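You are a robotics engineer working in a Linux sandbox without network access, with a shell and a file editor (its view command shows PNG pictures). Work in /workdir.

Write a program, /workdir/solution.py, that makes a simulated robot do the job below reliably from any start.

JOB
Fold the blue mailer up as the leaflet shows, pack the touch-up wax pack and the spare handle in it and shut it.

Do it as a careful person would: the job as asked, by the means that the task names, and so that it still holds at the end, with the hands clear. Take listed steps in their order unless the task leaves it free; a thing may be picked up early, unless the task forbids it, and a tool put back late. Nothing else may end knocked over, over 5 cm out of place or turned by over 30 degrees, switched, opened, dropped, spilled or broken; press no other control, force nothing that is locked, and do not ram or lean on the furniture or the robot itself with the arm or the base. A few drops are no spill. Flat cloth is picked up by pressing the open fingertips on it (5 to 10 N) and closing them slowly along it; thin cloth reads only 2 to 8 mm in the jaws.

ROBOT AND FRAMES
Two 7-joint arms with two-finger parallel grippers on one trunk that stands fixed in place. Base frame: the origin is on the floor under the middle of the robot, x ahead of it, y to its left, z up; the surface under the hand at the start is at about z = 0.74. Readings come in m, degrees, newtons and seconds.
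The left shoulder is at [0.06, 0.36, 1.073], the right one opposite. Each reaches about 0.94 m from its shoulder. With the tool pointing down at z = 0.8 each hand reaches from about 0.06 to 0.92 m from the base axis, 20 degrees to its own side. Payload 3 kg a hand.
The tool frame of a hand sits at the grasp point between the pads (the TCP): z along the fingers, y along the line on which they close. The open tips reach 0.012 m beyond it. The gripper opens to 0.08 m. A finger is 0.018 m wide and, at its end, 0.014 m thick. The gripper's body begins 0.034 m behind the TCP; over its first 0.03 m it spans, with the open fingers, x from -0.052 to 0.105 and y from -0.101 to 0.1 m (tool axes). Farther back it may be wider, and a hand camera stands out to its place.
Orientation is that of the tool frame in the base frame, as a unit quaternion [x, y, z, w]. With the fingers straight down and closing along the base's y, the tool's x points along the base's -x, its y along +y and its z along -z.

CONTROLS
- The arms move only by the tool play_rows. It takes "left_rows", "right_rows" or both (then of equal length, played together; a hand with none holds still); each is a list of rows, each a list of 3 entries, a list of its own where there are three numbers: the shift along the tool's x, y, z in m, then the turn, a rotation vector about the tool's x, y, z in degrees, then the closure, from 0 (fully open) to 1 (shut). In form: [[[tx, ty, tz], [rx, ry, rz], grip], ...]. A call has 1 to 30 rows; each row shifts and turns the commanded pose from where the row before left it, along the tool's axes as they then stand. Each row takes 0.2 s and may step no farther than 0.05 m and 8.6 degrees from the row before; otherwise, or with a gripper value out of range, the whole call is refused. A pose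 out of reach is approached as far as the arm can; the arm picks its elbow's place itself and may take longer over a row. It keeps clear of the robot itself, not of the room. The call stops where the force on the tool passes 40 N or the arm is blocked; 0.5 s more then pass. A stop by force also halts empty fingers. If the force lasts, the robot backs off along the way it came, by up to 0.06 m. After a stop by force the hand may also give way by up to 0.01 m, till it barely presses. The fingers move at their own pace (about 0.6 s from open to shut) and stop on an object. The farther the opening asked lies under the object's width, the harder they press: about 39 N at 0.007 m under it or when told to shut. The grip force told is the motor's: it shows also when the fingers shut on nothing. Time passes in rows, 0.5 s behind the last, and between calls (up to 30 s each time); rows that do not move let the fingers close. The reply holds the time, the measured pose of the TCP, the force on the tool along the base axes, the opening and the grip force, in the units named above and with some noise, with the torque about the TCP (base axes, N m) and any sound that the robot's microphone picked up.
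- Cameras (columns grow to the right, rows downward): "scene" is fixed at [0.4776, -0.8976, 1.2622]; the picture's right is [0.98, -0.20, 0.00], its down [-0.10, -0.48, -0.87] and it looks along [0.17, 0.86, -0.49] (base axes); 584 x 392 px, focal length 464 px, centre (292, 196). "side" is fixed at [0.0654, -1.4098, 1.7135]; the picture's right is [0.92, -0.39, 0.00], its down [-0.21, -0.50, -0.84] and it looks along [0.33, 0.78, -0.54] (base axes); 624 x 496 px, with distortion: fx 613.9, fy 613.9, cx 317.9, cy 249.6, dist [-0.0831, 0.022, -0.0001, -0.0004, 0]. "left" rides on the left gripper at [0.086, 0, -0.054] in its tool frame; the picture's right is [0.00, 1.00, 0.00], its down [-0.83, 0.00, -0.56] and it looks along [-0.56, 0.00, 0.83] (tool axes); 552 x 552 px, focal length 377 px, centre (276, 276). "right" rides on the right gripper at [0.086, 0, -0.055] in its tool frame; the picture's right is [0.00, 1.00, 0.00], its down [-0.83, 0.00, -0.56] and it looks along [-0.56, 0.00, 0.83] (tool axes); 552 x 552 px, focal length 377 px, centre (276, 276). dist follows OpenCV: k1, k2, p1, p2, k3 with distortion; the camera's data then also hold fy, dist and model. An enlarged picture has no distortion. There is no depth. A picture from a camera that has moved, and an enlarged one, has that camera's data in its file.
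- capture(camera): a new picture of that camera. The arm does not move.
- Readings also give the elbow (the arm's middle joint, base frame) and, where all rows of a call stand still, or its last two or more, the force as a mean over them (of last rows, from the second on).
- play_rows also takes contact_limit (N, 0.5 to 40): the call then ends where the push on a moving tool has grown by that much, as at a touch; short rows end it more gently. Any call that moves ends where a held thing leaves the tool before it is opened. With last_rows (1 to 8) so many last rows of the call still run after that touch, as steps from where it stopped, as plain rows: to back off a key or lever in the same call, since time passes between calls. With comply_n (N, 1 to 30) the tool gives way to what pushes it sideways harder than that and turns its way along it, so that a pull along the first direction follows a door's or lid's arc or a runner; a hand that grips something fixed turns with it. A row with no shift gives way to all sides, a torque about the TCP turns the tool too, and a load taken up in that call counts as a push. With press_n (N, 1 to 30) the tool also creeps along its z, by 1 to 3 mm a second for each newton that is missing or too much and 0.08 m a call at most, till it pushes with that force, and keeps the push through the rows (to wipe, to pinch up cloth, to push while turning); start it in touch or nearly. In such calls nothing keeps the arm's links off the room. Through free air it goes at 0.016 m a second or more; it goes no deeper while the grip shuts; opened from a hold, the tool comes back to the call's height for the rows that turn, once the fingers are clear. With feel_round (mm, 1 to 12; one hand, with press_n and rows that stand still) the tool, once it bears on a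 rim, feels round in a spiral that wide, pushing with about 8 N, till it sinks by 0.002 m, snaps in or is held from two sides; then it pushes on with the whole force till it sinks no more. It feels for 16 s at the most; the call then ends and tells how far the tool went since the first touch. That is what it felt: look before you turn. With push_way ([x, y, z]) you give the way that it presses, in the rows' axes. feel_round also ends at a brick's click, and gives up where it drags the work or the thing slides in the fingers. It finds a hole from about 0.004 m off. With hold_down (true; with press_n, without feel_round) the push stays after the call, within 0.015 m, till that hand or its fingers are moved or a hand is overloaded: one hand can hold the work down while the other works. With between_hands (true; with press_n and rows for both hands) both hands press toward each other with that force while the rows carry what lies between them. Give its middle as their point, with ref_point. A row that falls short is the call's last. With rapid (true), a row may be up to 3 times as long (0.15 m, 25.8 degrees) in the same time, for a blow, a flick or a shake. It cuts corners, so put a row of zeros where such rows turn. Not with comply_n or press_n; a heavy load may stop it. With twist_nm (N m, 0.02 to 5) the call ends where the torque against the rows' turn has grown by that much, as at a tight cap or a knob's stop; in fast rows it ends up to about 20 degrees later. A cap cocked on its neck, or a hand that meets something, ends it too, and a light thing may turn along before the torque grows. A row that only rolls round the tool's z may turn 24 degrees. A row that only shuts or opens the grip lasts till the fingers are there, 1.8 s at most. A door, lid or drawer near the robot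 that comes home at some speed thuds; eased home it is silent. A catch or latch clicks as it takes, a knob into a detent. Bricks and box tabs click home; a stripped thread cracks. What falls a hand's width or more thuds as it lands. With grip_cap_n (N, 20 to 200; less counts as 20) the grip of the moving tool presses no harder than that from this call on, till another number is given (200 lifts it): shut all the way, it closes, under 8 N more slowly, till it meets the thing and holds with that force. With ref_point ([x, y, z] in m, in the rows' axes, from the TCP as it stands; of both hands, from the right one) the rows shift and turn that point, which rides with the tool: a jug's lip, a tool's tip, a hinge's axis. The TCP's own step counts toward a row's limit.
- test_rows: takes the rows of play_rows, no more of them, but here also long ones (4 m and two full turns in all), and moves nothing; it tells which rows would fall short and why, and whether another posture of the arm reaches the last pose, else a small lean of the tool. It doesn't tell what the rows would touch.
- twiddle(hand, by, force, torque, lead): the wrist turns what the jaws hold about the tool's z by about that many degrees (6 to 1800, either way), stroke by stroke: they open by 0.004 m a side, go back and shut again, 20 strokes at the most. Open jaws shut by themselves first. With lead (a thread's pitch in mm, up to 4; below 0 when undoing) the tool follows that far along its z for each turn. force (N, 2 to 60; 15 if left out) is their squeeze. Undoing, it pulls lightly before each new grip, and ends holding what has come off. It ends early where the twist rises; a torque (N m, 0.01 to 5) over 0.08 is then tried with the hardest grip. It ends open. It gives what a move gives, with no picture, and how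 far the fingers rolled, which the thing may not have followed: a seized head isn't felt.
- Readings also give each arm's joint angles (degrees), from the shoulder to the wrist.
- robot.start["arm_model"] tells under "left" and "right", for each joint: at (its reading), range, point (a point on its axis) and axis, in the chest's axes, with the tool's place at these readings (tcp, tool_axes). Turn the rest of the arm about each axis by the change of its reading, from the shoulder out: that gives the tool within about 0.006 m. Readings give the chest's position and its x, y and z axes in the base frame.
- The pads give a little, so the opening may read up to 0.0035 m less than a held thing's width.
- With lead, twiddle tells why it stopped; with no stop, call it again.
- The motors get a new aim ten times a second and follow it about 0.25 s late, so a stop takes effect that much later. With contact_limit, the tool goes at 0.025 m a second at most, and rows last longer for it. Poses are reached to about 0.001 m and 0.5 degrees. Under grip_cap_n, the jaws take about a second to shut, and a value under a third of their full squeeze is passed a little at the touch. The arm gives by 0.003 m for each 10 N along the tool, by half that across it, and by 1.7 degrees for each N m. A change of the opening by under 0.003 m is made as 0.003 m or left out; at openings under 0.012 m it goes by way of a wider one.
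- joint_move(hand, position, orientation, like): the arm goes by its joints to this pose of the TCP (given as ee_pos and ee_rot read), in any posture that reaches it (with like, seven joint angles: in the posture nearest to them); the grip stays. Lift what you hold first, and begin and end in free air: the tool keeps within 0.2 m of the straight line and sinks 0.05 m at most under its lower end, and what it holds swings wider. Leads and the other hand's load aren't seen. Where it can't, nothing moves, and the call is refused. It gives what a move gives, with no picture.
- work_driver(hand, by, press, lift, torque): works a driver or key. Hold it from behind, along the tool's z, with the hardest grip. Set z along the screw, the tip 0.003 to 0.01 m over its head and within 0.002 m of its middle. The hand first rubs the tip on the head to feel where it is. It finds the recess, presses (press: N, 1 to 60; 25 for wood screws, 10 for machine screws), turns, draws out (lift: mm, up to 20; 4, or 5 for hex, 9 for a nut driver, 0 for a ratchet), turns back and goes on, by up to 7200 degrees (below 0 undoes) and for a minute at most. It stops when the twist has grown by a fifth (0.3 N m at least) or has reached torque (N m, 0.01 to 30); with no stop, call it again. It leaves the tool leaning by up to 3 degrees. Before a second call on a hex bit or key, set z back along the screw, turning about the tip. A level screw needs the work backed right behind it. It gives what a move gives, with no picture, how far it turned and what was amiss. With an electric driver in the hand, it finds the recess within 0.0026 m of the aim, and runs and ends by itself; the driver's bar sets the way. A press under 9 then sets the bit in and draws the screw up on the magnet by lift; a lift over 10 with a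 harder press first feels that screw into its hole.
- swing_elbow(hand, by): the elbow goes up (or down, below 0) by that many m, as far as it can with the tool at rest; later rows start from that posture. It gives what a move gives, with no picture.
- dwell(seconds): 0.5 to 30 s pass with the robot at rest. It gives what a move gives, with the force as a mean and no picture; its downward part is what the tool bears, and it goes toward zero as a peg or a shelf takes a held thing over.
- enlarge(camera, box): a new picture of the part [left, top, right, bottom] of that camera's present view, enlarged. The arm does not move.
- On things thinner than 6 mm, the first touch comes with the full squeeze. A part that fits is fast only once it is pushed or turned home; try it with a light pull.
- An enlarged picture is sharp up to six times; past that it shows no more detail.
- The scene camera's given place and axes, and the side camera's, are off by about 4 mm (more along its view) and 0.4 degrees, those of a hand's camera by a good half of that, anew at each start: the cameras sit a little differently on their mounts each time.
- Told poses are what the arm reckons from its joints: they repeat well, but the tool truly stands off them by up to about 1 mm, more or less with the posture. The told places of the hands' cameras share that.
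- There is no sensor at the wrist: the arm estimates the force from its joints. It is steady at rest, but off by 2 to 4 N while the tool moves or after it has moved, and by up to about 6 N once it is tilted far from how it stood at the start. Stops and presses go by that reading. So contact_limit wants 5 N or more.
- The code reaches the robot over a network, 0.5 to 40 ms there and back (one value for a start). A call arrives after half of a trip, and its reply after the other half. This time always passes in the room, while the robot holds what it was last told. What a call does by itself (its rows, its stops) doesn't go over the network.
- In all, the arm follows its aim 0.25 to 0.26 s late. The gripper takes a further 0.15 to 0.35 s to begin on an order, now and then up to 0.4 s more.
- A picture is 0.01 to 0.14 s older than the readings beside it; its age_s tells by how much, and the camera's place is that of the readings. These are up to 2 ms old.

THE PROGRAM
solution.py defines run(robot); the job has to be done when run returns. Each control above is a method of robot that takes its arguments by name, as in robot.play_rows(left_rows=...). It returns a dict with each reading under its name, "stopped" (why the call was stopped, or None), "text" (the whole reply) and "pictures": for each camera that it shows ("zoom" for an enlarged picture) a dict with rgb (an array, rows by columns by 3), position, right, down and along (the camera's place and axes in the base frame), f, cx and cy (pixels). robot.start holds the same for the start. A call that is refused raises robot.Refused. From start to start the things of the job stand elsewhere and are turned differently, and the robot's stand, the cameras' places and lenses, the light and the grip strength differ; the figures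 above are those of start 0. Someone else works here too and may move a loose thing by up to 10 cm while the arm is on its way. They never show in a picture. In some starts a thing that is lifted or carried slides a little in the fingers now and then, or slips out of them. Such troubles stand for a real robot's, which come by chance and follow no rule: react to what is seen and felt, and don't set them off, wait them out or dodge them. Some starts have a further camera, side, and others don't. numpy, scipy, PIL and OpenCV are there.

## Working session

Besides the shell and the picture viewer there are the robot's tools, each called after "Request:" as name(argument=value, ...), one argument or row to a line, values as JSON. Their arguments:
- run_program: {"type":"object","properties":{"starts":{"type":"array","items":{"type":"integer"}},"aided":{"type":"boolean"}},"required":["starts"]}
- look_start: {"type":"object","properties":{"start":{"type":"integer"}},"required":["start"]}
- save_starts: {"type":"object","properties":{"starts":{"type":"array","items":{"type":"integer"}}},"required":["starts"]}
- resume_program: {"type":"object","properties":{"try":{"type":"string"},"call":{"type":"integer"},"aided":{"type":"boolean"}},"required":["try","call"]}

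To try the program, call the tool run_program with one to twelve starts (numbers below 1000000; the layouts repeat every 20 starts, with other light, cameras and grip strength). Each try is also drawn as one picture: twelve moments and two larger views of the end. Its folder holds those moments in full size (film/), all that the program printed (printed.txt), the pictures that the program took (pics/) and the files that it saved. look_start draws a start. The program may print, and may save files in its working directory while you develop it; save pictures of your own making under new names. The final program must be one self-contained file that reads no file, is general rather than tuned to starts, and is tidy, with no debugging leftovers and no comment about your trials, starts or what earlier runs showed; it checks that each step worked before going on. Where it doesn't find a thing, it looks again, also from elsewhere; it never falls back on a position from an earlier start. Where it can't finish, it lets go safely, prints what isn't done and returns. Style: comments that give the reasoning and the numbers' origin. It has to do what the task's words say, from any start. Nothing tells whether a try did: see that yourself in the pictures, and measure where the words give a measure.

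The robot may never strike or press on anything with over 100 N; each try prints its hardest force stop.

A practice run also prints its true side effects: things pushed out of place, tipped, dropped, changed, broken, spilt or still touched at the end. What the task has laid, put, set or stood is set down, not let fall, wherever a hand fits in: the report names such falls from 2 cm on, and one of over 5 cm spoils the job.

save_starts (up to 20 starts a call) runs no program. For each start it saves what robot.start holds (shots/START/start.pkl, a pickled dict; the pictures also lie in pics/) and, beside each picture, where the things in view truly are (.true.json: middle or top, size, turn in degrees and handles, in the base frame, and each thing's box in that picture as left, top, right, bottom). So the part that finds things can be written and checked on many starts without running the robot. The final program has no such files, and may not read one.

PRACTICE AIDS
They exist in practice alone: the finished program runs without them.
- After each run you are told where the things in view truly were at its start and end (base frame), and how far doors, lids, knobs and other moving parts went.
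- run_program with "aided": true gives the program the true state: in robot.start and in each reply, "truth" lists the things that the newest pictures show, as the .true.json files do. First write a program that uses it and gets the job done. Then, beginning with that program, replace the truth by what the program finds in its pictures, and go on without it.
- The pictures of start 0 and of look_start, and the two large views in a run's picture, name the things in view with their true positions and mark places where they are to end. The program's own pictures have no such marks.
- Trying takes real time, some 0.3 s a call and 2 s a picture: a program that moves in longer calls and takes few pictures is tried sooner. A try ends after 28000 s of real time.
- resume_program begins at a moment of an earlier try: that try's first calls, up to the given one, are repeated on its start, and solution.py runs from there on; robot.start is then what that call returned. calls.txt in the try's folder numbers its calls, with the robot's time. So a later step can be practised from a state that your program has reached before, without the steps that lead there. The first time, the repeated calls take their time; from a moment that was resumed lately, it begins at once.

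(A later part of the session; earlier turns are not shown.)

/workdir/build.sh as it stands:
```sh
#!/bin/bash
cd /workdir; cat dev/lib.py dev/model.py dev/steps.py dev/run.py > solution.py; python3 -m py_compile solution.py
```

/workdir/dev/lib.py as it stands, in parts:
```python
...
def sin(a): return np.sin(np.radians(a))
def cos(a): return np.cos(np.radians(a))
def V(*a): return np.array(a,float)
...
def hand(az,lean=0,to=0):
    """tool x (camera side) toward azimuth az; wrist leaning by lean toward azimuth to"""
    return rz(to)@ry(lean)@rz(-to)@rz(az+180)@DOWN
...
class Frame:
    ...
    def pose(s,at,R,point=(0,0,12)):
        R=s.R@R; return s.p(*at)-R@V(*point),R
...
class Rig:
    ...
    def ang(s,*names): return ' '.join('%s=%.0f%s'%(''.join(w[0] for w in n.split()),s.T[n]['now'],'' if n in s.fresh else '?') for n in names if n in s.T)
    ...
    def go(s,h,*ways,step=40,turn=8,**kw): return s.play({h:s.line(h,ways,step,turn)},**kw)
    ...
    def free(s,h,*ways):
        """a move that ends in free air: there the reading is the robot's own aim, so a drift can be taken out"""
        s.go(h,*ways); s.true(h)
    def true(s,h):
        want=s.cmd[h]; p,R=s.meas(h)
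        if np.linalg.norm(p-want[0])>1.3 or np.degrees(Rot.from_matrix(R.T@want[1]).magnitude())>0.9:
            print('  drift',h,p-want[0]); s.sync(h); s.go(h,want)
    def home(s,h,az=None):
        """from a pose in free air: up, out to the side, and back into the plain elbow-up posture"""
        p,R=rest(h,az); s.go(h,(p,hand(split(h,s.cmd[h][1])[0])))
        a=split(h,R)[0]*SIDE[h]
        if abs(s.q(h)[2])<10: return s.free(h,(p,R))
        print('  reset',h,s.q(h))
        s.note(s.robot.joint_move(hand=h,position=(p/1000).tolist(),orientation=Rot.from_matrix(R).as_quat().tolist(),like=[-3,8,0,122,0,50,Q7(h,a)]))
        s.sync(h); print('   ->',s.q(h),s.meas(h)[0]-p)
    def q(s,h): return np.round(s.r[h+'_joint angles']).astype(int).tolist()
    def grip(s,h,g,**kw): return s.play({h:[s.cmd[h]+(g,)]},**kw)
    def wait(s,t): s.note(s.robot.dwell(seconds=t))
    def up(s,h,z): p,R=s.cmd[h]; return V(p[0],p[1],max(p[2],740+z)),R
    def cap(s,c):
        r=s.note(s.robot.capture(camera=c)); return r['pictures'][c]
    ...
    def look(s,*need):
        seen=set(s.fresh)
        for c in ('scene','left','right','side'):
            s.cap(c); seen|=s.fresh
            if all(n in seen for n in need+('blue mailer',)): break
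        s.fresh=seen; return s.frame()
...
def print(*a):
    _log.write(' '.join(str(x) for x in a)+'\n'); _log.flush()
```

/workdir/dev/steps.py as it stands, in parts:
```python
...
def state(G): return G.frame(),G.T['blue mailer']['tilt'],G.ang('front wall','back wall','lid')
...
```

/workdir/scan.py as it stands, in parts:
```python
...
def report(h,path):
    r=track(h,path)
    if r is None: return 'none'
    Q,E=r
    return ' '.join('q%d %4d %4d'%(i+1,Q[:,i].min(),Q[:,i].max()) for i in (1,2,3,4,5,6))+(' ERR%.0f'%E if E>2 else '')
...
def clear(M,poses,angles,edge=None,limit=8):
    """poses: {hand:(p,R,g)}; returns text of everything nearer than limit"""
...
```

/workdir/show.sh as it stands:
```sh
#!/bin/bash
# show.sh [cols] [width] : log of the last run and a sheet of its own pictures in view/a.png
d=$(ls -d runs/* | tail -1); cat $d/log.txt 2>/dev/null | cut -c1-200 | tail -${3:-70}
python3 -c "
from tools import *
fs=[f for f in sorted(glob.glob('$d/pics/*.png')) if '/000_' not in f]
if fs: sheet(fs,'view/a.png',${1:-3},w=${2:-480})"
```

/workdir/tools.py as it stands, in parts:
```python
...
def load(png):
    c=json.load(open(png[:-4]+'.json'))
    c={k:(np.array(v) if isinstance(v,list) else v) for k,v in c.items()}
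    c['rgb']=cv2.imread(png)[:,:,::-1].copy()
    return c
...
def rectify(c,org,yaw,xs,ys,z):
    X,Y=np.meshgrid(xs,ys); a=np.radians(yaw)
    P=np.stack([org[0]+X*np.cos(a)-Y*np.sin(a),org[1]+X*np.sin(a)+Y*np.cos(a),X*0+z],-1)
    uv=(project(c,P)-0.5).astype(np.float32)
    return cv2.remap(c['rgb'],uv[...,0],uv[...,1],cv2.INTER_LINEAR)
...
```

```bash
cd /workdir && ls runs | tail -5 && tail -5 runs/038_start19/calls.txt && cat runs/038_start19/log.txt | cut -c1-200 && cat tools.py scan.py kin.py
```

```text
034_start19
035_start19
036_start19
037_start19
038_start19
274 500.5 s play_rows
275 501.7 s play_rows
276 504.4 s play_rows
277 507.2 s joint_move
278 507.2 s enlarge
w0 [ 1.1  0.8 -0.3] llw=-0 (640.0 0.2 -90.0) 1 fw=89 bw=89 l=2 [-6, 47, 17, 95, 75, 57, 43]
w65 [-1.6  1.5  0.2] llw=56 (640.0 -0.6 -90.1) 1 fw=89 bw=91 l=8 [-9, 41, 22, 111, 95, 48, 23]
w145 [-1.6  0.9 -0.6] llw=140 (642.0 -1.4 -91.8) 1 fw=89 bw=90 l=2 [-5, 42, 22, 107, 85, 49, 39]
152 [-1.7  0.1 -2.2] llw=145 (642.2 -1.4 -92.3) 1 fw=89 bw=90 l=2 [-5, 42, 22, 106, 84, 49, 39]
158 [-2.7  0.2 -2.6] llw=150 (642.0 -1.6 -92.5) 1 fw=89 bw=90 l=1 [-5, 42, 22, 106, 84, 49, 40]
164 [-2.  -0.9 -1.8] llw=155 (642.2 -1.6 -92.7) 1 fw=89 bw=89 l=1 [-4, 43, 22, 105, 84, 49, 40]
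w free [ 0.9  0.6 -1.5] llw=90 (640.0 1.2 -90.0) 1 fw=89 bw=89 l=2 [-13, 39, 16, 109, 71, 64, 37]
let go (639.0 0.1 -90.0) 0 fw=89 bw=89 l=2
  drift right [ 1.7 -0.7 -1. ]
clamp 0.0029 [-0.3 -0.8  0.6] (637.8 0.2 -90.2) 1 fw=89 bw=89 l=3
  drift right [-0.6  0.2 -1.2]
w0 [-0.2  0.6  3.1] rlw=1 (638.0 0.4 -90.1) 1 fw=89 bw=89 l=3 [-8, 47, 20, 95, 74, 55, 44]
w65 [2.4 1.8 1.7] rlw=56 (638.0 1.4 -89.9) 1 fw=89 bw=91 l=8 [-12, 42, 25, 111, 93, 46, 24]
w145 [ 1.8 -1.   1. ] rlw=145 (640.0 3.2 -88.2) 1 fw=89 bw=90 l=2 [-7, 42, 25, 107, 83, 47, 39]
152 [ 2.4 -0.9  1.1] rlw=151 (639.8 3.4 -88.0) 1 fw=89 bw=90 l=2 [-7, 43, 25, 106, 83, 48, 40]
158 [ 1.2 -1.2  0.7] rlw=156 (639.8 3.2 -87.9) 1 fw=89 bw=90 l=1 [-7, 43, 25, 106, 82, 48, 40]
164 [ 0.1 -2.5 -0.6] rlw=161 (639.8 3.0 -87.9) 1 fw=89 bw=89 l=-0 [-7, 43, 25, 105, 82, 47, 41]
w free [-1.2  0.2  0.2] rlw=94 (638.0 0.6 -90.1) 1 fw=89 bw=89 l=2 [-15, 39, 19, 110, 70, 62, 38]
tuck [-1.  -0.3  0. ] [ 1.2  0.5 -0.4] tf=-0 (638.0 0.9 -90.0) 1 fw=89 bw=89 l=0 [0, 34, 28, 97, 12, 43, -76]
-45 [-2.3 -1.7  5. ] [1.8 3.  1.1] tf=44 (639.0 1.0 -90.0) 1 fw=87 bw=85 l=-40 [4, 52, 24, 71, 7, 52, -75]
-80 [-0.1  0.9  4.5] [ 1.2  1.5 -0.4] tf=80 (638.0 1.0 -90.0) 0 fw=88 bw=87 l=-77 [7, 62, 22, 60, 5, 53, -76]
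-96 [-0.6  0.1  2.8] [ 1.4 -0.1 -0.2] tf=96 (638.0 0.9 -90.0) 0 fw=88 bw=88 l=-94 [7, 65, 22, 59, 5, 51, -77]
-108 [-0.2  0.7  2. ] [ 0.4 -0.7 -0.5] tf=108 (637.1 1.0 -90.3) 0 fw=88 bw=88 l=-106 [7, 66, 22, 61, 5, 48, -78]
let go [-0.8  0.9 -0.3] [ 1.   0.2 -0.3] tf=60 (638.2 0.8 -90.2) 0 fw=88 bw=89 l=-61 [5, 56, 24, 66, 6, 52, -76]
  reset right [-17, 7, 15, 121, -2, 52, -91]
   -> [-6, 7, 3, 121, 0, 52, -3] [ 0.  -0.3  0.2]
let go (638.0 0.8 -90.0) 0 fw=89 bw=89 l=-61
  reset left [-14, 7, 11, 122, -2, 52, -92]
   -> [-9, 7, 6, 121, -1, 52, -3] [-0.3  0.2 -0.1]
"""offline helpers (development only)"""
import cv2,json,glob,numpy as np,os,sys
def load(png):
    c=json.load(open(png[:-4]+'.json'))
    c={k:(np.array(v) if isinstance(v,list) else v) for k,v in c.items()}
    c['rgb']=cv2.imread(png)[:,:,::-1].copy()
    return c
def project(c,P):
    d=np.asarray(P)-c['position']
    z=d@c['along']; x=d@c['right']/z; y=d@c['down']/z
    if 'dist' in c:
        k1,k2,p1,p2,k3=c['dist']; r2=x*x+y*y; f=1+k1*r2+k2*r2*r2+k3*r2**3
        x,y=x*f+2*p1*x*y+p2*(r2+2*x*x),y*f+p1*(r2+2*y*y)+2*p2*x*y
    return np.stack([c['f']*x+c['cx'],c.get('fy',c['f'])*y+c['cy']],-1)
def rectify(c,org,yaw,xs,ys,z):
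    X,Y=np.meshgrid(xs,ys); a=np.radians(yaw)
    P=np.stack([org[0]+X*np.cos(a)-Y*np.sin(a),org[1]+X*np.sin(a)+Y*np.cos(a),X*0+z],-1)
    uv=(project(c,P)-0.5).astype(np.float32)
    return cv2.remap(c['rgb'],uv[...,0],uv[...,1],cv2.INTER_LINEAR)
def last():
    return sorted(glob.glob('runs/*'))[-1]
def sheet(files,out,cols=3,w=None):
    ims=[cv2.imread(f) for f in files]
    H=max(i.shape[0] for i in ims);W=max(i.shape[1] for i in ims)
    T=[]
    for f,i in zip(files,ims):
        t=np.zeros((H,W,3),np.uint8); t[:i.shape[0],:i.shape[1]]=i
        if w: t=cv2.resize(t,(w,int(H*w/W)),interpolation=cv2.INTER_AREA)
        cv2.putText(t,os.path.basename(f)[:-4],(4,16),0,0.55,(0,255,255),1); T.append(t)
    while len(T)%cols: T.append(T[0]*0)
    cv2.imwrite(out,np.vstack([np.hstack(T[i:i+cols]) for i in range(0,len(T),cols)]))
"""offline: joint comfort of pose paths"""
from kin import *
exec(open('/workdir/dev/lib.py').read().split('_log=')[0]); exec(open('/workdir/dev/steps.py').read())
def track(h,path):
    A=ARM[h]; p,R=path[0][:2]; q=A.q0.copy()
    o=split(h,R); q[6]=np.radians(np.clip(SIDE[h]*o[0]-165,-200,110)*(1 if h=='left' else 1))
    best=None
    for s in A.solve(p/1000,R):
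        c=abs(s[2])+abs(s[4])*0.5+abs(s[0])*0.3
        if best is None or c<best[0]: best=(c,s)
    if best is None: return None
    q=best[1]; Q=[q]; E=0
    for w in path[1:]:
        q,e=A.ik(w[0]/1000,w[1],q,14); Q.append(q); E=max(E,e)
    return np.degrees(Q),E
def report(h,path):
    r=track(h,path)
    if r is None: return 'none'
    Q,E=r
    return ' '.join('q%d %4d %4d'%(i+1,Q[:,i].min(),Q[:,i].max()) for i in (1,2,3,4,5,6))+(' ERR%.0f'%E if E>2 else '')
exec(open('/workdir/dev/model.py').read())
from scipy.spatial import cKDTree
def _box(x,y,z,d=5):
    g=[np.linspace(a,b,max(2,int(abs(b-a)/d)+1)) for a,b in (x,y,z)]; P=np.stack(np.meshgrid(*g,indexing='ij'),-1)
    m=np.ones(P.shape[:3],bool); m[1:-1,1:-1,1:-1]=False; return P[m]
def parts(g):
    o={}
    f=np.vstack([_box((-9,9),(0,np.interp(z,(-34,-20,0,12),(26,26,15,14))),(z,z),3) for z in np.arange(-34,12.1,2)])
    o['f+']=f+V(0,g/2,0); o['f-']=f*V(1,-1,1)-V(0,g/2,0)
    o['body']=np.vstack([_box((-w,w),(-102,102),(z,z)) for z,w in zip(np.linspace(-34,-103,12),np.linspace(18,28,12))])
    o['box']=_box((-52,-30),(-17,17),(-44,-82))
    o['cam']=np.vstack([_box((-12,12),(-13,13),(-12,12))@ry(34).T+V(92,0,-64)]+[_box((-5,5),(-6,6),(-5,5))+V(28,0,-92)+t*V(52,0,20) for t in np.linspace(0,1,7)])
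    o['link']=np.vstack([[(44*cos(a),44*sin(a),z) for a in range(0,360,12) for z in range(-260,-100,10)],_box((-25,25),(-88,-44),(-110,-150),10)])
    return o
def _pp(P,poly):
    A=np.array(poly); B=np.roll(A,-1,0); d=B-A; q=P[:,None,:2]-A
    t=np.clip((q*d).sum(-1)/np.maximum((d*d).sum(-1),1e-9),0,1); e=np.linalg.norm(q-t[...,None]*d,axis=-1).min(1)
    with np.errstate(all='ignore'): ins=(((A[:,1]>P[:,1:2])!=(B[:,1]>P[:,1:2]))&(P[:,:1]<A[:,0]+(P[:,1:2]-A[:,1])/d[:,1]*d[:,0])).sum(1)%2==1
    return np.hypot(np.where(ins,0,e),P[:,2])-1.5
def clear(M,poses,angles,edge=None,limit=8):
    """poses: {hand:(p,R,g)}; returns text of everything nearer than limit"""
    out=[]; C={h:{k:v@R.T+p for k,v in parts(g).items()} for h,(p,R,g) in poses.items()}; PL=placed(angles)
    for h in C:
        for k,P in C[h].items():
            Q=M.inv(P)
            for n,(R,t) in PL.items():
                d=_pp((Q-t)@R,PANELS[n][3]).min()
                if d<limit: out.append('%s.%s/%s %.0f'%(h[0],k,n if isinstance(n,str) else n[0]+'+-'[n[1]<0],d))
            if edge:
                d=np.where((P[:,0]>edge)&(P[:,2]<740),-1,np.hypot(np.maximum(edge-P[:,0],0),np.maximum(P[:,2]-740,0))).min()
                if d<limit: out.append('%s.%s/TABLE %.0f'%(h[0],k,d))
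    if len(C)==2:
        b=min((cKDTree(P).query(Q)[0].min(),k,j) for k,P in C['left'].items() for j,Q in C['right'].items()); out.append('L.%s-R.%s %.0f'%(b[1],b[2],b[0]))
    return '; '.join(out)
def armclear(M,h,pose,angles):
    r=track(h,[pose])
    if r is None: return 'noIK'
    _,_,P,A=ARM[h].fk(np.radians(r[0][0])); P=P*1000; w=P[5]; e=P[3]
    j7=pose[0]-pose[1][:,2]*210
    S=np.array([w+(e-w)*t for t in np.linspace(0,1,12)]+[w+A[5]*60,w-A[5]*60,(w+j7)/2,j7]); Q=M.inv(S)
    b=min((_pp((Q-t)@R,PANELS[n][3]).min()-62,str(n)) for n,(R,t) in placed(angles).items())
    return 'arm/%s %.0f'%(b[1],b[0])
"""offline kinematics and clearance checks (development only)"""
import numpy as np,pickle
from scipy.spatial.transform import Rotation as Rot
_S=pickle.load(open('/workdir/shots/17/start.pkl','rb')); AM=_S['arm_model']; CH=np.array(_S['chest position'])
def _rot(a,t):
    K=np.array([[0,-a[2],a[1]],[a[2],0,-a[0]],[-a[1],a[0],0]]); return np.eye(3)+np.sin(t)*K+(1-np.cos(t))*K@K
class Arm:
    def __init__(s,h):
        m=AM[h]; s.q0=np.radians(m['at']); s.lim=np.radians(m['range']); s.pt=np.array(m['point'])+CH
        s.ax=np.array(m['axis']); s.ax/=np.linalg.norm(s.ax,axis=1)[:,None]; s.tcp=np.array(m['tcp'])+CH; s.R0=Rot.from_matrix(np.array(m['tool_axes']).T).as_matrix()
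    def fk(s,q):
        R=np.eye(3); t=np.zeros(3); P=[];A=[]
        for i in range(7):
            p=R@s.pt[i]+t; a=R@s.ax[i]; P.append(p);A.append(a); Q=_rot(a,q[i]-s.q0[i]); R=Q@R; t=Q@(t-p)+p
        return R@s.tcp+t,R@s.R0,np.array(P),np.array(A)
    def ik(s,p,R,q,n=60):
        q=q.copy(); mid=s.lim.mean(1); half=(s.lim[:,1]-s.lim[:,0])/2
        for it in range(n):
            x,Q,P,A=s.fk(q); e=np.r_[p-x,0.3*Rot.from_matrix(R@Q.T).as_rotvec()]
            J=np.vstack([np.cross(A,x-P).T,0.3*A.T]); Ji=J.T@np.linalg.inv(J@J.T+1e-4*np.eye(6))
            u=(q-mid)/half; g=-0.25*u**7; g[2]-=0.03*q[2]
            dq=Ji@e+((np.eye(7)-np.linalg.pinv(J)@J)@g if it<n-8 else 0); dq*=min(1,0.15/max(1e-9,abs(dq).max()))
            q=np.clip(q+dq,s.lim[:,0],s.lim[:,1])
        x,Q,P,A=s.fk(q); return q,np.linalg.norm(p-x)*1000+np.degrees(Rot.from_matrix(R@Q.T).magnitude())*3
    def solve(s,p,R):
        out=[]
        for q7 in (-150,-60,20,100):
            q=s.q0.copy(); q[6]=np.radians(q7); q,e=s.ik(p,R,q,90)
            if e<1 and not any(abs(q-o).max()<0.3 for o in out): out.append(q)
        return out
ARM={h:Arm(h) for h in('left','right')}
```

View /workdir/start0/pics/000_scene.png

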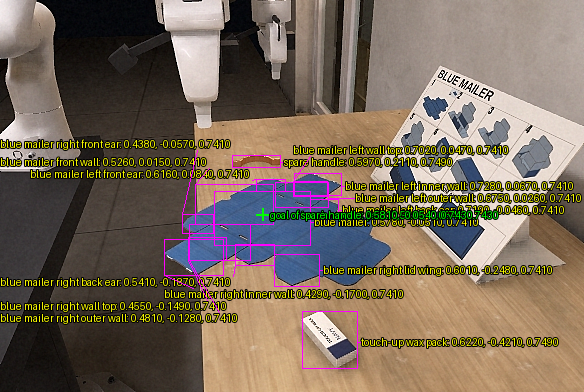

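```bash
cd /workdir && ls runs/038_start19 runs/038_start19/pics && ./show.sh 2 600 0
```

```text
runs/038_start19:
calls.txt
film
film.png
log.txt
pics
printed.txt
solution.py

runs/038_start19/pics:
273_scene.json
273_scene.png
274_side.json
274_side.png
285_left.json
285_left.png
294_scene.json
294_scene.png
310_right.json
310_right.png
330_zoom.json
330_zoom.png
```

View /workdir/view/a.png

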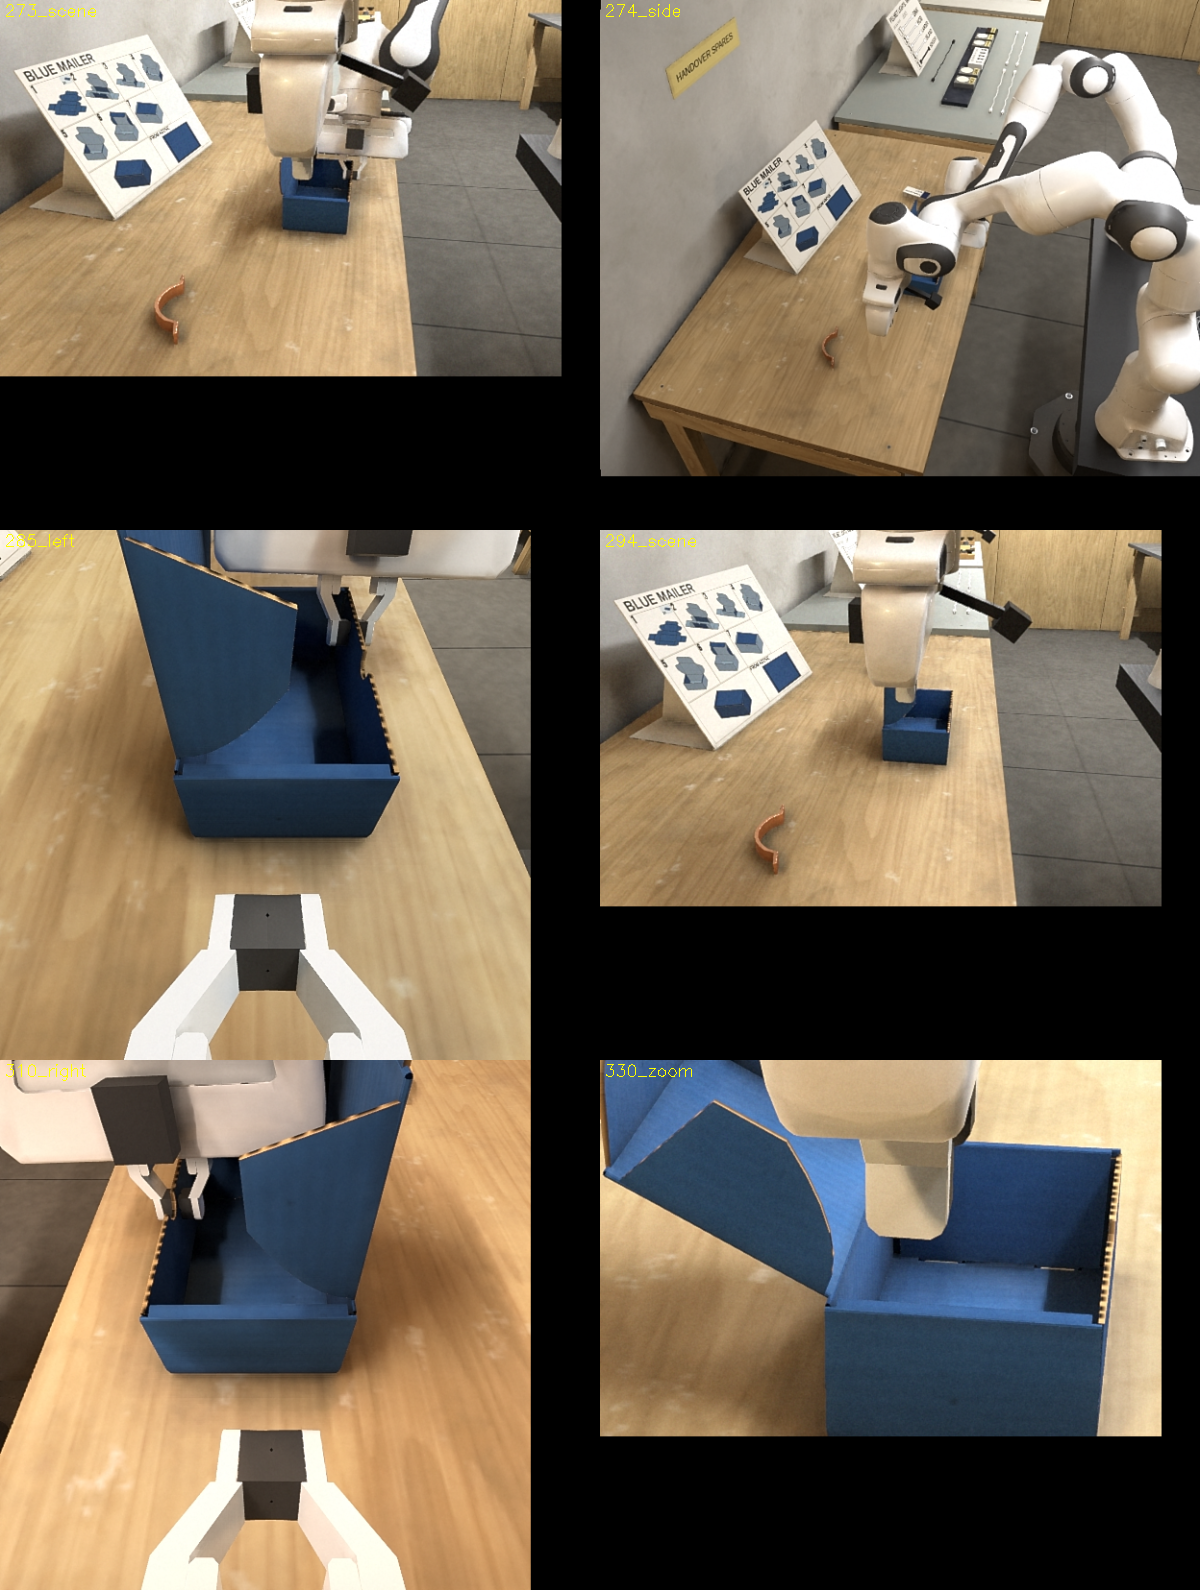

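```bash
cd /workdir && python3 -c "
from tools import *
t=json.load(open('shots/19/pics/000_scene.true.json'))
for x in (t if isinstance(t,list) else t['things']):
    if 'mailer ' not in x['name'] or 'goal' in x['name']: print(x)
c=load('runs/038_start19/pics/294_scene.png')
im=rectify(c,(0.811,0.333),105,np.arange(-.09,.09,.0005),np.arange(.06,-.06,-.0005),0.758)
cv2.imwrite('view/a.png',im[:,:,::-1])
"
```

```text
{'name': 'blue mailer', 'centre': [0.681, -0.153, 0.741], 'size': [0.186, 0.108, 0.003], 'yaw': 5.0, 'tilt': 0, 'foot_top_z': [0.74, 0.743], 'box': [272, 171, 366, 194]}
{'name': 'touch-up wax pack', 'centre': [0.759, -0.361, 0.749], 'size': [0.09, 0.036, 0.018], 'yaw': -13.0, 'tilt': 0, 'foot_top_z': [0.74, 0.758], 'box': [279, 136, 318, 152]}
{'name': 'spare handle', 'centre': [0.811, 0.333, 0.749], 'size': [0.125, 0.033, 0.018], 'yaw': 105.0, 'tilt': 0, 'foot_top_z': [0.74, 0.758], 'handles': [[0.824, 0.337, 0.749]], 'box': [160, 286, 192, 359]}
```

View /workdir/view/a.png

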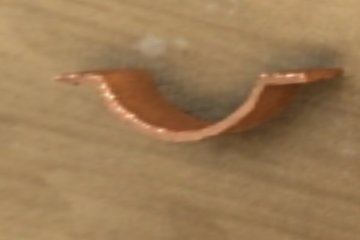

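```bash
cd /workdir && cat >> dev/steps.py <<'EOF'
def pick(G,h,x,y,az,g):
    F=Frame(x,y,0); P=lambda z: F.pose((0,0,z),hand(az))+(g,)
    G.free(h,P(200),P(35)); G.go(h,P(10),step=8); G.grip(h,0); print('picked',G.r[h+'_width'],G.r[h+'_gripper_force']); G.go(h,P(200)[:2])
def put(G,h,M,y,g,lean,z):
    sx=-SIDE[h]; P=lambda z: M.pose((0,y,z),hand(90-90*sx,lean,-90))
    st=lambda t: print(t,G.F(h)@M.R,*state(G),G.q(h))
    G.free(h,P(200),P(80)); G.go(h,P(45),step=8); st(45); G.go(h,P(z),step=4); st(z); G.grip(h,g); G.go(h,P(60),step=8); G.cap(h); st('up'); G.go(h,P(200))
def hold_pose(M,sx,z,g=50):
    out=90-90*sx; return M.pose((sx*90,4,z),hand(out+180,62,out),(-9,0,12))+(g,)
def hold_top(G,h,M):
    sx=-SIDE[h]; out=90-90*sx
    G.go(h,M.pose((sx*200,0,150),hand(out+180,40,out))+(50,)); G.free(h,hold_pose(M,sx,80)); G.go(h,hold_pose(M,sx,68),step=5); f0=G.F(h)[2]
    for z in np.arange(64,54,-1.5):
        G.go(h,hold_pose(M,sx,z),step=3)
        if G.F(h)[2]-f0>10: break
    print('hold',z,G.F(h)@M.R,f0,*state(G))
def corner(l,t):
    """in the plane (y, z): the tuck's crease, the lid's direction and normal, the tuck's direction and normal"""
    u=V(-sin(l),cos(l)); return V(55,62.5)+104.5*u,u,V(cos(l),sin(l)),V(-sin(l+t),cos(l+t)),V(cos(l+t),sin(l+t))
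def jaws(M,sx,A,lean,g,x=0):
    """the rear fingertip's inner corner at A = (y, z); the wrist leans toward the front"""
    c=A-g/2*V(cos(lean),sin(lean)); return M.pose((x,c[0],c[1]),hand(90-90*sx,lean,-90))+(g,)
def swing(M,sx,l,x):
    C,u,nl,t,nt=corner(l,60); I=np.interp
    lean=I(l,(-61,-30,20),(0,0,-20))
    if l<=0: A=C+V(2,0)+V(0,I(l,(-75,-61,-40,-15,0),(22,18,8,-10,-18)))
    else: A=C-I(l,(0,30),(18,22))*u+2*nl
    return jaws(M,sx,A,lean,80,x)
def vee(M,sx,l,t,d,s,x):
    C,u,nl,tt,nt=corner(l,t); A=C-d*u+1.5*nl; B=C+s*tt+1.5*nt; e=A-B
    return jaws(M,sx,A,np.degrees(np.arctan2(e[1],e[0])),np.hypot(*e),x)
def shut(G,h,M):
    sx=-SIDE[h]; o=OTHER[h]; x=-sx*10; I=np.interp
    st=lambda t: print(t,G.F(h)@M.R,G.F(o)@M.R,G.ang('tuck flap','left lid wing','right lid wing'),*state(G),round(G.r[h+'_width']*1000),G.q(h))
    G.free(h,jaws(M,sx,V(165,230),0,80,x),jaws(M,sx,V(165,135),0,80,x)); st('start')
    for a,b in ((-65,-30),(-30,0),(0,30),(30,45)):
        G.go(h,*[swing(M,sx,l,x) for l in np.arange(a,b,5)+5]); st(b)
    G.cap(o)
    G.go(h,vee(M,sx,45,50,26,40,x),step=4); st('vee')
    for a,b in ((50,80),(80,115)): G.go(h,*[vee(M,sx,45,t,26,I(t,(50,115),(40,36)),x) for t in np.arange(a,b,5)+5]); st(b)
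    G.cap(o)
    for a,b in ((45,60),(60,72)): G.go(h,*[vee(M,sx,l,I(l,(62,72),(115,108)),I(l,(45,72),(26,35)),I(l,(45,72),(36,22)),x) for l in np.arange(a,b,3)+3]); st(b)
    G.cap(o)
    def top(l):
        C,u,nl,_,_=corner(l,90); return jaws(M,sx,C-I(l,(72,90),(35,28))*u+1.5*nl,I(l,(72,84),(16,0)),I(l,(72,76,82,88),(44,44,30,10)),x)
    for a,b in ((72,80),(80,86),(86,90),(90,92)): G.go(h,*[top(l) for l in np.arange(a,b,2)+2]); st(b)
    G.wait(3); G.go(h,G.up(h,100),step=4); st('off'); G.cap(o); G.wait(10); st('later')
    G.go(o,hold_pose(M,-sx,100)); st('free'); G.cap(h)
EOF
cat > dev/run.py <<'EOF'
def run(robot):
    G=Rig(robot); M=Frame(638,0.8,-90)
    pick(G,'right',759,-361,-193,60); put(G,'right',M,14,46,5,26); G.home('right',-180); M=G.look()
    pick(G,'left',824,337,105,30); put(G,'left',M,-8,14,5,24); G.home('left',180); M=G.look()
    hold_top(G,'left',M); shut(G,'right',M)
EOF
./build.sh; python3 -c "
from scan import *
M=Frame(638,0,-90)
base={'front':89,'back':89}
for s in (1,-1): base.update({('outer',s):90,('top',s):90,('inner',s):90,('wing',s):90,('front ear',s):90,('back ear',s):90})
for l in range(-60,50,15):
    p=swing(M,1,l,-10); print(l,report('right',[p]),clear(M,{'right':p,'left':hold_pose(M,-1,64)},dict(base,lid=l,tuck=60),limit=5))
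for l,t,d,s in ((45,50,26,40),(45,80,26,38),(45,115,26,36),(60,115,31,28),(72,108,35,22)):
    p=vee(M,1,l,t,d,s,-10); print(l,t,p[2].round(),report('right',[p]),clear(M,{'right':p,'left':hold_pose(M,-1,64)},dict(base,lid=l,tuck=max(t,60)),limit=5))
"
```

```text
-60 q2   56   56 q3    0    0 q4   59   59 q5    0    0 q6   64   64 q7  -61  -61 r.f-/tuck -1; l.f+/front ear- 3; l.f+/outer- 1; l.f+/top- -0; l.f+/inner- 2; l.f-/back ear- 3; l.f-/outer- 1; l.f-/top- -0; l.f-/inner- 2; L.cam-R.body 67
-45 q2   50   50 q3    0    0 q4   66   66 q5    0    0 q6   62   62 q7  -61  -61 r.f-/tuck 2; r.body/tuck 4; l.f+/front ear- 3; l.f+/outer- 1; l.f+/top- -0; l.f+/inner- 2; l.f-/back ear- 3; l.f-/wing- 4; l.f-/outer- 1; l.f-/top- -0; l.f-/inner- 2; L.cam-R.box 68
-30 q2   45   45 q3    0    0 q4   74   74 q5    0    0 q6   59   59 q7  -60  -60 r.f-/lid 0; r.f-/tuck -0; r.body/tuck 0; l.f+/front ear- 3; l.f+/outer- 1; l.f+/top- -0; l.f+/inner- 2; l.f-/back ear- 3; l.f-/wing- -1; l.f-/outer- 1; l.f-/top- -0; l.f-/inner- 2; L.cam-R.box 52
-15 q2   44   44 q3    0    0 q4   74   74 q5    2    2 q6   65   65 q7  -61  -61 r.f-/lid -0; r.f-/tuck -0; r.body/tuck 1; l.f+/front ear- 3; l.f+/outer- 1; l.f+/top- -0; l.f+/inner- 2; l.f-/back ear- 3; l.f-/wing- -1; l.f-/outer- 1; l.f-/top- -0; l.f-/inner- 2; L.cam-R.box 42
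0 q2   43   43 q3    1    1 q4   75   75 q5    5    5 q6   71   71 q7  -61  -61 r.f-/lid -1; r.f-/tuck 2; l.f+/front ear- 3; l.f+/outer- 1; l.f+/top- -0; l.f+/inner- 2; l.f-/back ear- 3; l.f-/wing- -1; l.f-/outer- 1; l.f-/top- -0; l.f-/inner- 2; L.cam-R.box 39
15 q2   44   44 q3    1    1 q4   74   74 q5    8    8 q6   77   77 q7  -62  -62 r.f-/lid -1; l.f+/front ear- 3; l.f+/outer- 1; l.f+/top- -0; l.f+/inner- 2; l.f-/back ear- 3; l.f-/wing- -1; l.f-/outer- 1; l.f-/top- -0; l.f-/inner- 2; L.cam-R.box 38
30 q2   42   42 q3    1    1 q4   78   78 q5    9    9 q6   76   76 q7  -62  -62 r.f-/lid -1; l.f+/front ear- 3; l.f+/wing- 5; l.f+/outer- 1; l.f+/top- -0; l.f+/inner- 2; l.f-/lid 1; l.f-/back ear- 3; l.f-/wing- -1; l.f-/outer- 1; l.f-/top- -0; l.f-/inner- 2; L.cam-R.box 36
45 q2   40   40 q3    1    1 q4   83   83 q5    9    9 q6   72   72 q7  -62  -62 r.f-/lid -1; l.f+/front ear- 3; l.f+/wing- -1; l.f+/outer- 1; l.f+/top- -0; l.f+/inner- 2; l.f-/lid -1; l.f-/back ear- 3; l.f-/wing- -1; l.f-/outer- 1; l.f-/top- -0; l.f-/inner- 2; L.cam-R.box 35
45 50 61.0 q2   39   39 q3    1    1 q4   87   87 q5    7    7 q6   65   65 q7  -61  -61 r.f-/lid -1; l.f+/front ear- 3; l.f+/wing- -1; l.f+/outer- 1; l.f+/top- -0; l.f+/inner- 2; l.f-/lid -1; l.f-/back ear- 3; l.f-/wing- -1; l.f-/outer- 1; l.f-/top- -0; l.f-/inner- 2; L.cam-R.box 35
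45 80 52.0 q2   33   33 q3    0    0 q4  103  103 q5   -3   -3 q6   40   40 q7  -53  -53 r.f+/tuck -1; r.f-/lid -1; l.f+/front ear- 3; l.f+/wing- -1; l.f+/outer- 1; l.f+/top- -0; l.f+/inner- 2; l.f-/lid -1; l.f-/back ear- 3; l.f-/wing- -1; l.f-/outer- 1; l.f-/top- -0; l.f-/inner- 2; L.cam-R.box 35
45 115 37.0 q2   31   31 q3    4    4 q4  111  111 q5  -48  -48 q6   20   20 q7  -14  -14 r.f+/tuck 0; r.f-/lid -1; l.f+/front ear- 3; l.f+/wing- -1; l.f+/outer- 1; l.f+/top- -0; l.f+/inner- 2; l.f-/lid -1; l.f-/back ear- 3; l.f-/wing- -1; l.f-/outer- 1; l.f-/top- -0; l.f-/inner- 2; L.cam-R.box 39
60 115 34.0 q2   33   33 q3    4    4 q4  112  112 q5  -45  -45 q6   20   20 q7  -16  -16 r.f+/tuck 0; r.f-/lid -1; l.f+/tuck 4; l.f+/front ear- 3; l.f+/wing- -1; l.f+/outer- 1; l.f+/top- -0; l.f+/inner- 2; l.f-/lid -0; l.f-/back ear- 3; l.f-/wing- -1; l.f-/outer- 1; l.f-/top- -0; l.f-/inner- 2; L.cam-R.box 46
72 108 37.0 q2   34   34 q3   -9   -9 q4  113  113 q5  -19  -19 q6   17   17 q7  -35  -35 r.f+/tuck 0; r.f-/lid -1; l.f+/front ear- 3; l.f+/wing- -1; l.f+/outer- 1; l.f+/top- -0; l.f+/inner- 2; l.f-/lid 2; l.f-/back ear- 3; l.f-/wing- 2; l.f-/outer- 1; l.f-/top- -0; l.f-/inner- 2; L.cam-R.box 49
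```

```bash
cd /workdir && python3 - <<'EOF'
s=open('dev/steps.py').read()
s=s.replace("M.pose((sx*90,4,z),hand(out+180,62,out),(-9,0,12))+(g,)","M.pose((sx*94.7,4,z),hand(out,39,out),(-3,0,12))+(g,)")
s=s.replace("G.go(h,M.pose((sx*200,0,150),hand(out+180,40,out))+(50,)); G.free(h,hold_pose","G.go(h,M.pose((sx*180,0,180),hand(out,30,out))+(50,)); G.free(h,hold_pose")
s=s.replace("(22,18,8,-10,-18)","(24,21,14,-4,-18)")
open('dev/steps.py','w').write(s)
EOF
./build.sh; python3 -c "
from scan import *
M=Frame(638,0,-90)
base={'front':89,'back':89}
for s in (1,-1): base.update({('outer',s):90,('top',s):90,('inner',s):90,('wing',s):90,('front ear',s):90,('back ear',s):90})
print(report('left',[hold_pose(M,-1,64)]))
for l in range(-60,50,15):
    p=swing(M,1,l,-10); print(l,clear(M,{'right':p,'left':hold_pose(M,-1,64)},dict(base,lid=l,tuck=60),limit=5).replace('l.f','#')[-150:])
"
```

```text
q2   36   36 q3    6    6 q4  109  109 q5   61   61 q6   38   38 q7 -124 -124
-60 r.f-/tuck -1; #+/outer- 0; #+/top- 0; #+/inner- 5; #-/outer- 0; #-/top- 0; #-/inner- 5; L.box-R.body 77
-45 r.f-/tuck 3; #+/outer- 0; #+/top- 0; #+/inner- 5; #-/outer- 0; #-/top- 0; #-/inner- 5; L.box-R.f+ 76
-30 r.f-/tuck 3; #+/outer- 0; #+/top- 0; #+/inner- 5; #-/outer- 0; #-/top- 0; #-/inner- 5; L.box-R.f+ 76
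-15 r.f-/lid -1; r.f-/tuck -1; #+/outer- 0; #+/top- 0; #+/inner- 5; #-/outer- 0; #-/top- 0; #-/inner- 5; L.box-R.box 77
0 r.f-/lid -1; r.f-/tuck 2; #+/outer- 0; #+/top- 0; #+/inner- 5; #-/outer- 0; #-/top- 0; #-/inner- 5; L.box-R.box 70
15 r.f-/lid -1; #+/outer- 0; #+/top- 0; #+/inner- 5; #-/outer- 0; #-/top- 0; #-/inner- 5; L.box-R.box 66
30 r.f-/lid -1; #+/outer- 0; #+/top- 0; #+/inner- 5; #-/outer- 0; #-/top- 0; #-/inner- 5; L.box-R.box 59
45 r.f-/lid -1; #+/outer- 0; #+/top- 0; #+/inner- 5; #-/outer- 0; #-/top- 0; #-/inner- 5; L.box-R.box 51
```

Request:
resume_program(
  try="038_start19",
  call=278,
  aided=true,
)

```text
start 19: the program ran to its end; ended at 611 s after 64 calls; force stops 0; side effects: none; picture: runs/039_start19/film.png
truly, at the start (base frame, m): blue mailer middle [0.681, -0.153, 0.741], turned 5.0 degrees; touch-up wax pack middle [0.759, -0.361, 0.749], turned -13.0 degrees; blue mailer inside top [0.681, -0.149, 0.743], turned 5.0 degrees; spare handle middle [0.811, 0.333, 0.749], turned 105.0 degrees; blue mailer tuck flap middle [0.658, 0.093, 0.741], turned to -0.0 degrees (shut 90.0, open 0.0); blue mailer lid middle [0.665, 0.014, 0.741], turned to -0.0 degrees (shut 90.0, open 0.0); blue mailer left front ear middle [0.576, -0.246, 0.741], turned to -0.0 degrees (shut 90.0, open 0.0); blue mailer right lid wing middle [0.769, 0.024, 0.741], turned to 0.0 degrees (shut 90.0, open 0.0); blue mailer left lid wing middle [0.561, 0.004, 0.741], turned to 0.0 degrees (shut 90.0, open 0.0); blue mailer left wall top middle [0.524, -0.168, 0.741], turned to -0.0 degrees (shut 90.0, open 0.0); blue mailer left inner wall middle [0.491, -0.171, 0.741], turned to -0.0 degrees (shut 90.0, open 0.0); blue mailer front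 wall middle [0.689, -0.237, 0.741], turned to 0.0 degrees (shut 90.0, open 0.0); blue mailer left outer wall middle [0.558, -0.164, 0.741], turned to -0.0 degrees (shut 90.0, open 0.0); blue mailer back wall middle [0.673, -0.068, 0.741], turned to -0.0 degrees (shut 90.0, open 0.0); blue mailer right back ear middle [0.786, -0.059, 0.741], turned to 0.0 degrees (shut 90.0, open 0.0); blue mailer left back ear middle [0.56, -0.081, 0.741], turned to 0.0 degrees (shut 90.0, open 0.0)
truly, at the end (base frame, m): blue mailer middle [0.641, 0.0, 0.741], turned -90.0 degrees; touch-up wax pack middle [0.66, 0.0, 0.752], turned 91.0 degrees; blue mailer inside top [0.645, 0.0, 0.743], turned -90.0 degrees; spare handle middle [0.624, 0.0, 0.76], turned 91.0 degrees; blue mailer left wall top middle [0.641, 0.09, 0.803], turned to 82.3 degrees (shut 90.0, open 0.0); blue mailer left lid wing middle [0.702, 0.082, 0.859], turned to 89.8 degrees (shut 90.0, open 0.0); blue mailer front wall middle [0.587, 0.0, 0.772], turned to 89.5 degrees (shut 90.0, open 0.0); blue mailer left outer wall middle [0.641, 0.094, 0.772], turned to 89.6 degrees (shut 90.0, open 0.0); blue mailer left inner wall middle [0.641, 0.087, 0.773], turned to 97.0 degrees (shut 90.0, open 0.0); blue mailer left back ear middle [0.671, 0.09, 0.77], turned to 89.5 degrees (shut 90.0, open 0.0); blue mailer left front ear middle [0.61, 0.09, 0.771], turned to 89.5 degrees (shut 90.0, open 0.0); blue mailer back wall middle [0.695, 0.0, 0.772], turned to 90.5 degrees (shut 90.0, open 0.0); blue mailer lid middle [0.721, 0.0, 0.848], turned to -30.7 degrees (shut 90.0, open 0.0); blue mailer right wall top middle [0.641, -0.09, 0.803], turned to 79.9 degrees (shut 90.0, open 0.0); blue mailer right inner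 wall middle [0.641, -0.086, 0.774], turned to 99.3 degrees (shut 90.0, open 0.0); blue mailer right front ear middle [0.611, -0.09, 0.771], turned to 89.5 degrees (shut 90.0, open 0.0)
truly, parts that move: blue mailer tuck flap turns from 90 (shut) to 0 (open) degrees: -0 at the start, -0.4 to 141.2 on the way, 77.4 at the end; blue mailer lid turns from 90 (shut) to 0 (open) degrees: -0 at the start, -106.7 to 8.2 on the way, -30.7 at the end; blue mailer left front ear turns from 90 (shut) to 0 (open) degrees: -0 at the start, -0 to 89.5 on the way, 89.5 at the end; blue mailer right lid wing turns from 90 (shut) to 0 (open) degrees: 0 at the start, 0 to 93.6 on the way, 93.6 at the end; blue mailer left lid wing turns from 90 (shut) to 0 (open) degrees: 0 at the start, -0.2 to 155.2 on the way, 89.8 at the end; blue mailer left wall top turns from 90 (shut) to 0 (open) degrees: -0 at the start, -0 to 82.3 on the way, 82.3 at the end; blue mailer left inner wall turns from 90 (shut) to 0 (open) degrees: -0 at the start, -0 to 97 on the way, 97 at the end; blue mailer front wall turns from 90 (shut) to 0 (open) degrees: 0 at the start, 0 to 89.5 on the way, 89.5 at the end
```

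```bash
cd /workdir && ./show.sh 3 440
```

```text
  drift right [-1.2  0.  -0.9]
picked 0.0346 23.1
  drift right [ 1.2  0.5 -0.9]
45 [-0.  -0.7  0.9] (638.0 0.8 -90.0) 0 fw=89 bw=89 l=-61 [17, 46, 16, 94, -23, 38, -44]
26 [-0.9  0.2  1.7] (639.0 1.0 -90.0) 3 fw=89 bw=89 l=-66 [18, 48, 16, 94, -24, 37, -44]
up [-0.5 -0.9 -1.3] (641.0 0.8 -90.0) 0 fw=89 bw=89 l=-64 [17, 45, 17, 95, -22, 39, -44]
  reset right [-16, 7, 13, 120, -2, 53, -92]
   -> [-4, 7, 1, 121, 0, 52, -3] [ 0.2  0.7 -0.2]
  drift left [-1.2  1.  -1. ]
picked 0.0054 23.1
45 [ 0.3 -1.6 -1.4] (641.0 0.8 -90.0) 0 fw=89 bw=89 l=-64? [19, 44, 14, 99, -21, 35, -44]
24 [-1.6 -4.2 11.6] (641.0 0.8 -90.0) 0 fw=89 bw=89 l=-64? [20, 45, 14, 99, -22, 34, -43]
up [0.  1.1 0.1] (641.0 0.8 -90.0) 0 fw=89 bw=89 l=-64? [19, 42, 15, 100, -21, 36, -44]
  reset left [-13, 7, 10, 121, -1, 52, -93]
   -> [-8, 7, 5, 121, -1, 52, -2] [ 0.2 -0.5 -0.2]
  drift left [-1.2 -0.3  1.3]
hold 58.0 [-0.6 -1.7 10.9] 0.6 (641.0 0.9 -90.0) 0 fw=89 bw=89 l=-64
  drift right [-1.5 -0.3  0.3]
start [-0.7 -0.3  1. ] [-0.2  0.6  9.2] tf=60 llw=90 rlw=94 (641.0 0.9 -90.0) 0 fw=89 bw=89 l=-64 80 [20, 65, 17, 44, -16, 72, -58]
-30 [-0.3  2.2  2.6] [-0.4  1.   8.6] tf=76 llw=90 rlw=94 (641.0 0.9 -90.0) 0 fw=89 bw=91 l=-42 80 [17, 48, 19, 73, -16, 62, -53]
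0 [ 2.2  5.9 20.1] [-0.1  1.7  7.9] tf=124 llw=90 rlw=94 (641.0 0.9 -90.0) 0 fw=89 bw=91 l=-19 80 [15, 45, 22, 75, -10, 70, -54]
30 [-0.  -1.2  3.3] [-0.6  0.7  9. ] tf=141 llw=90 rlw=94 (641.0 0.9 -90.0) 0 fw=89 bw=91 l=-10 79 [14, 46, 24, 77, -6, 76, -54]
45 [ 0.8  0.4 18.2] [-0.4  1.5  8.6] tf=136 llw=90 rlw=94 (641.0 0.9 -90.0) 0 fw=89 bw=91 l=-3 79 [13, 42, 24, 85, -7, 70, -53]
vee [ 2.3 -0.8 18.4] [-0.7  0.9  8.8] tf=136 llw=90 rlw=94 (641.0 0.9 -90.0) 0 fw=89 bw=91 l=-7 61 [14, 41, 23, 88, -9, 63, -52]
80 [-0.8 -0.2  0.9] [-0.4  0.5  8.8] tf=104 llw=90 rlw=94 (641.0 0.9 -90.0) 0 fw=89 bw=91 l=-19 50 [18, 35, 18, 102, -18, 42, -44]
115 [-0.1  0.7  1.1] [-0.6  0.4  9. ] tf=77 llw=90 rlw=94 (641.0 0.9 -90.0) 0 fw=90 bw=91 l=-24 36 [33, 32, -1, 112, -44, 19, -17]
60 [-0.2  2.3 -0.5] [-0.5  0.5  8.8] tf=77? llw=90 rlw=94 (641.0 0.9 -90.0) 0 fw=90 bw=91 l=-24 36 [32, 33, 1, 112, -43, 19, -18]
72 [0.1 2.1 0.8] [-0.5  0.6  8.8] tf=77? llw=90 rlw=94? (641.0 0.9 -90.0) 0 fw=90 bw=91 l=-24 39 [29, 35, 5, 111, -38, 21, -23]
80 [-0.  -0.1 -0.4] [-0.6  0.1  9.5] tf=77? llw=90 rlw=94? (641.0 0.9 -90.0) 0 fw=90 bw=91 l=-24 35 [18, 38, 17, 105, -23, 36, -40]
86 [ 0.1 -0.4  0.1] [-0.3  0.8  8.2] tf=77? llw=90 rlw=94? (641.0 0.9 -90.0) 0 fw=90 bw=91 l=-30 17 [16, 42, 20, 99, -19, 43, -45]
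90 [-0.2  1.   0.4] [-0.4  0.7  8.2] tf=77? llw=90 rlw=94? (641.0 0.9 -90.0) 0 fw=90 bw=91 l=-30 9 [16, 42, 19, 99, -19, 42, -45]
92 [-0.1  0.6  0.2] [-0.5  0.7  8.3] tf=77? llw=90 rlw=94? (641.0 0.9 -90.0) 0 fw=90 bw=91 l=-30 9 [16, 43, 19, 99, -19, 42, -45]
off [ 0.8  1.3 -1.2] [-0.3  0.9  8.1] tf=77? llw=90 rlw=94? (641.0 0.9 -90.0) 0 fw=90 bw=90 l=-31 9 [16, 40, 20, 99, -18, 44, -46]
later [ 0.8  1.3 -1.2] [-0.3  0.8  8.4] tf=77? llw=90 rlw=94? (641.0 0.9 -90.0) 0 fw=90 bw=90 l=-31 9 [16, 40, 20, 99, -18, 44, -46]
free [ 0.2  0.9 -0.5] [ 0.7  1.2 -2.2] tf=77? llw=90 rlw=94? (641.0 0.2 -90.0) 0 fw=90 bw=90 l=-31 9 [16, 40, 20, 99, -18, 44, -46]
```

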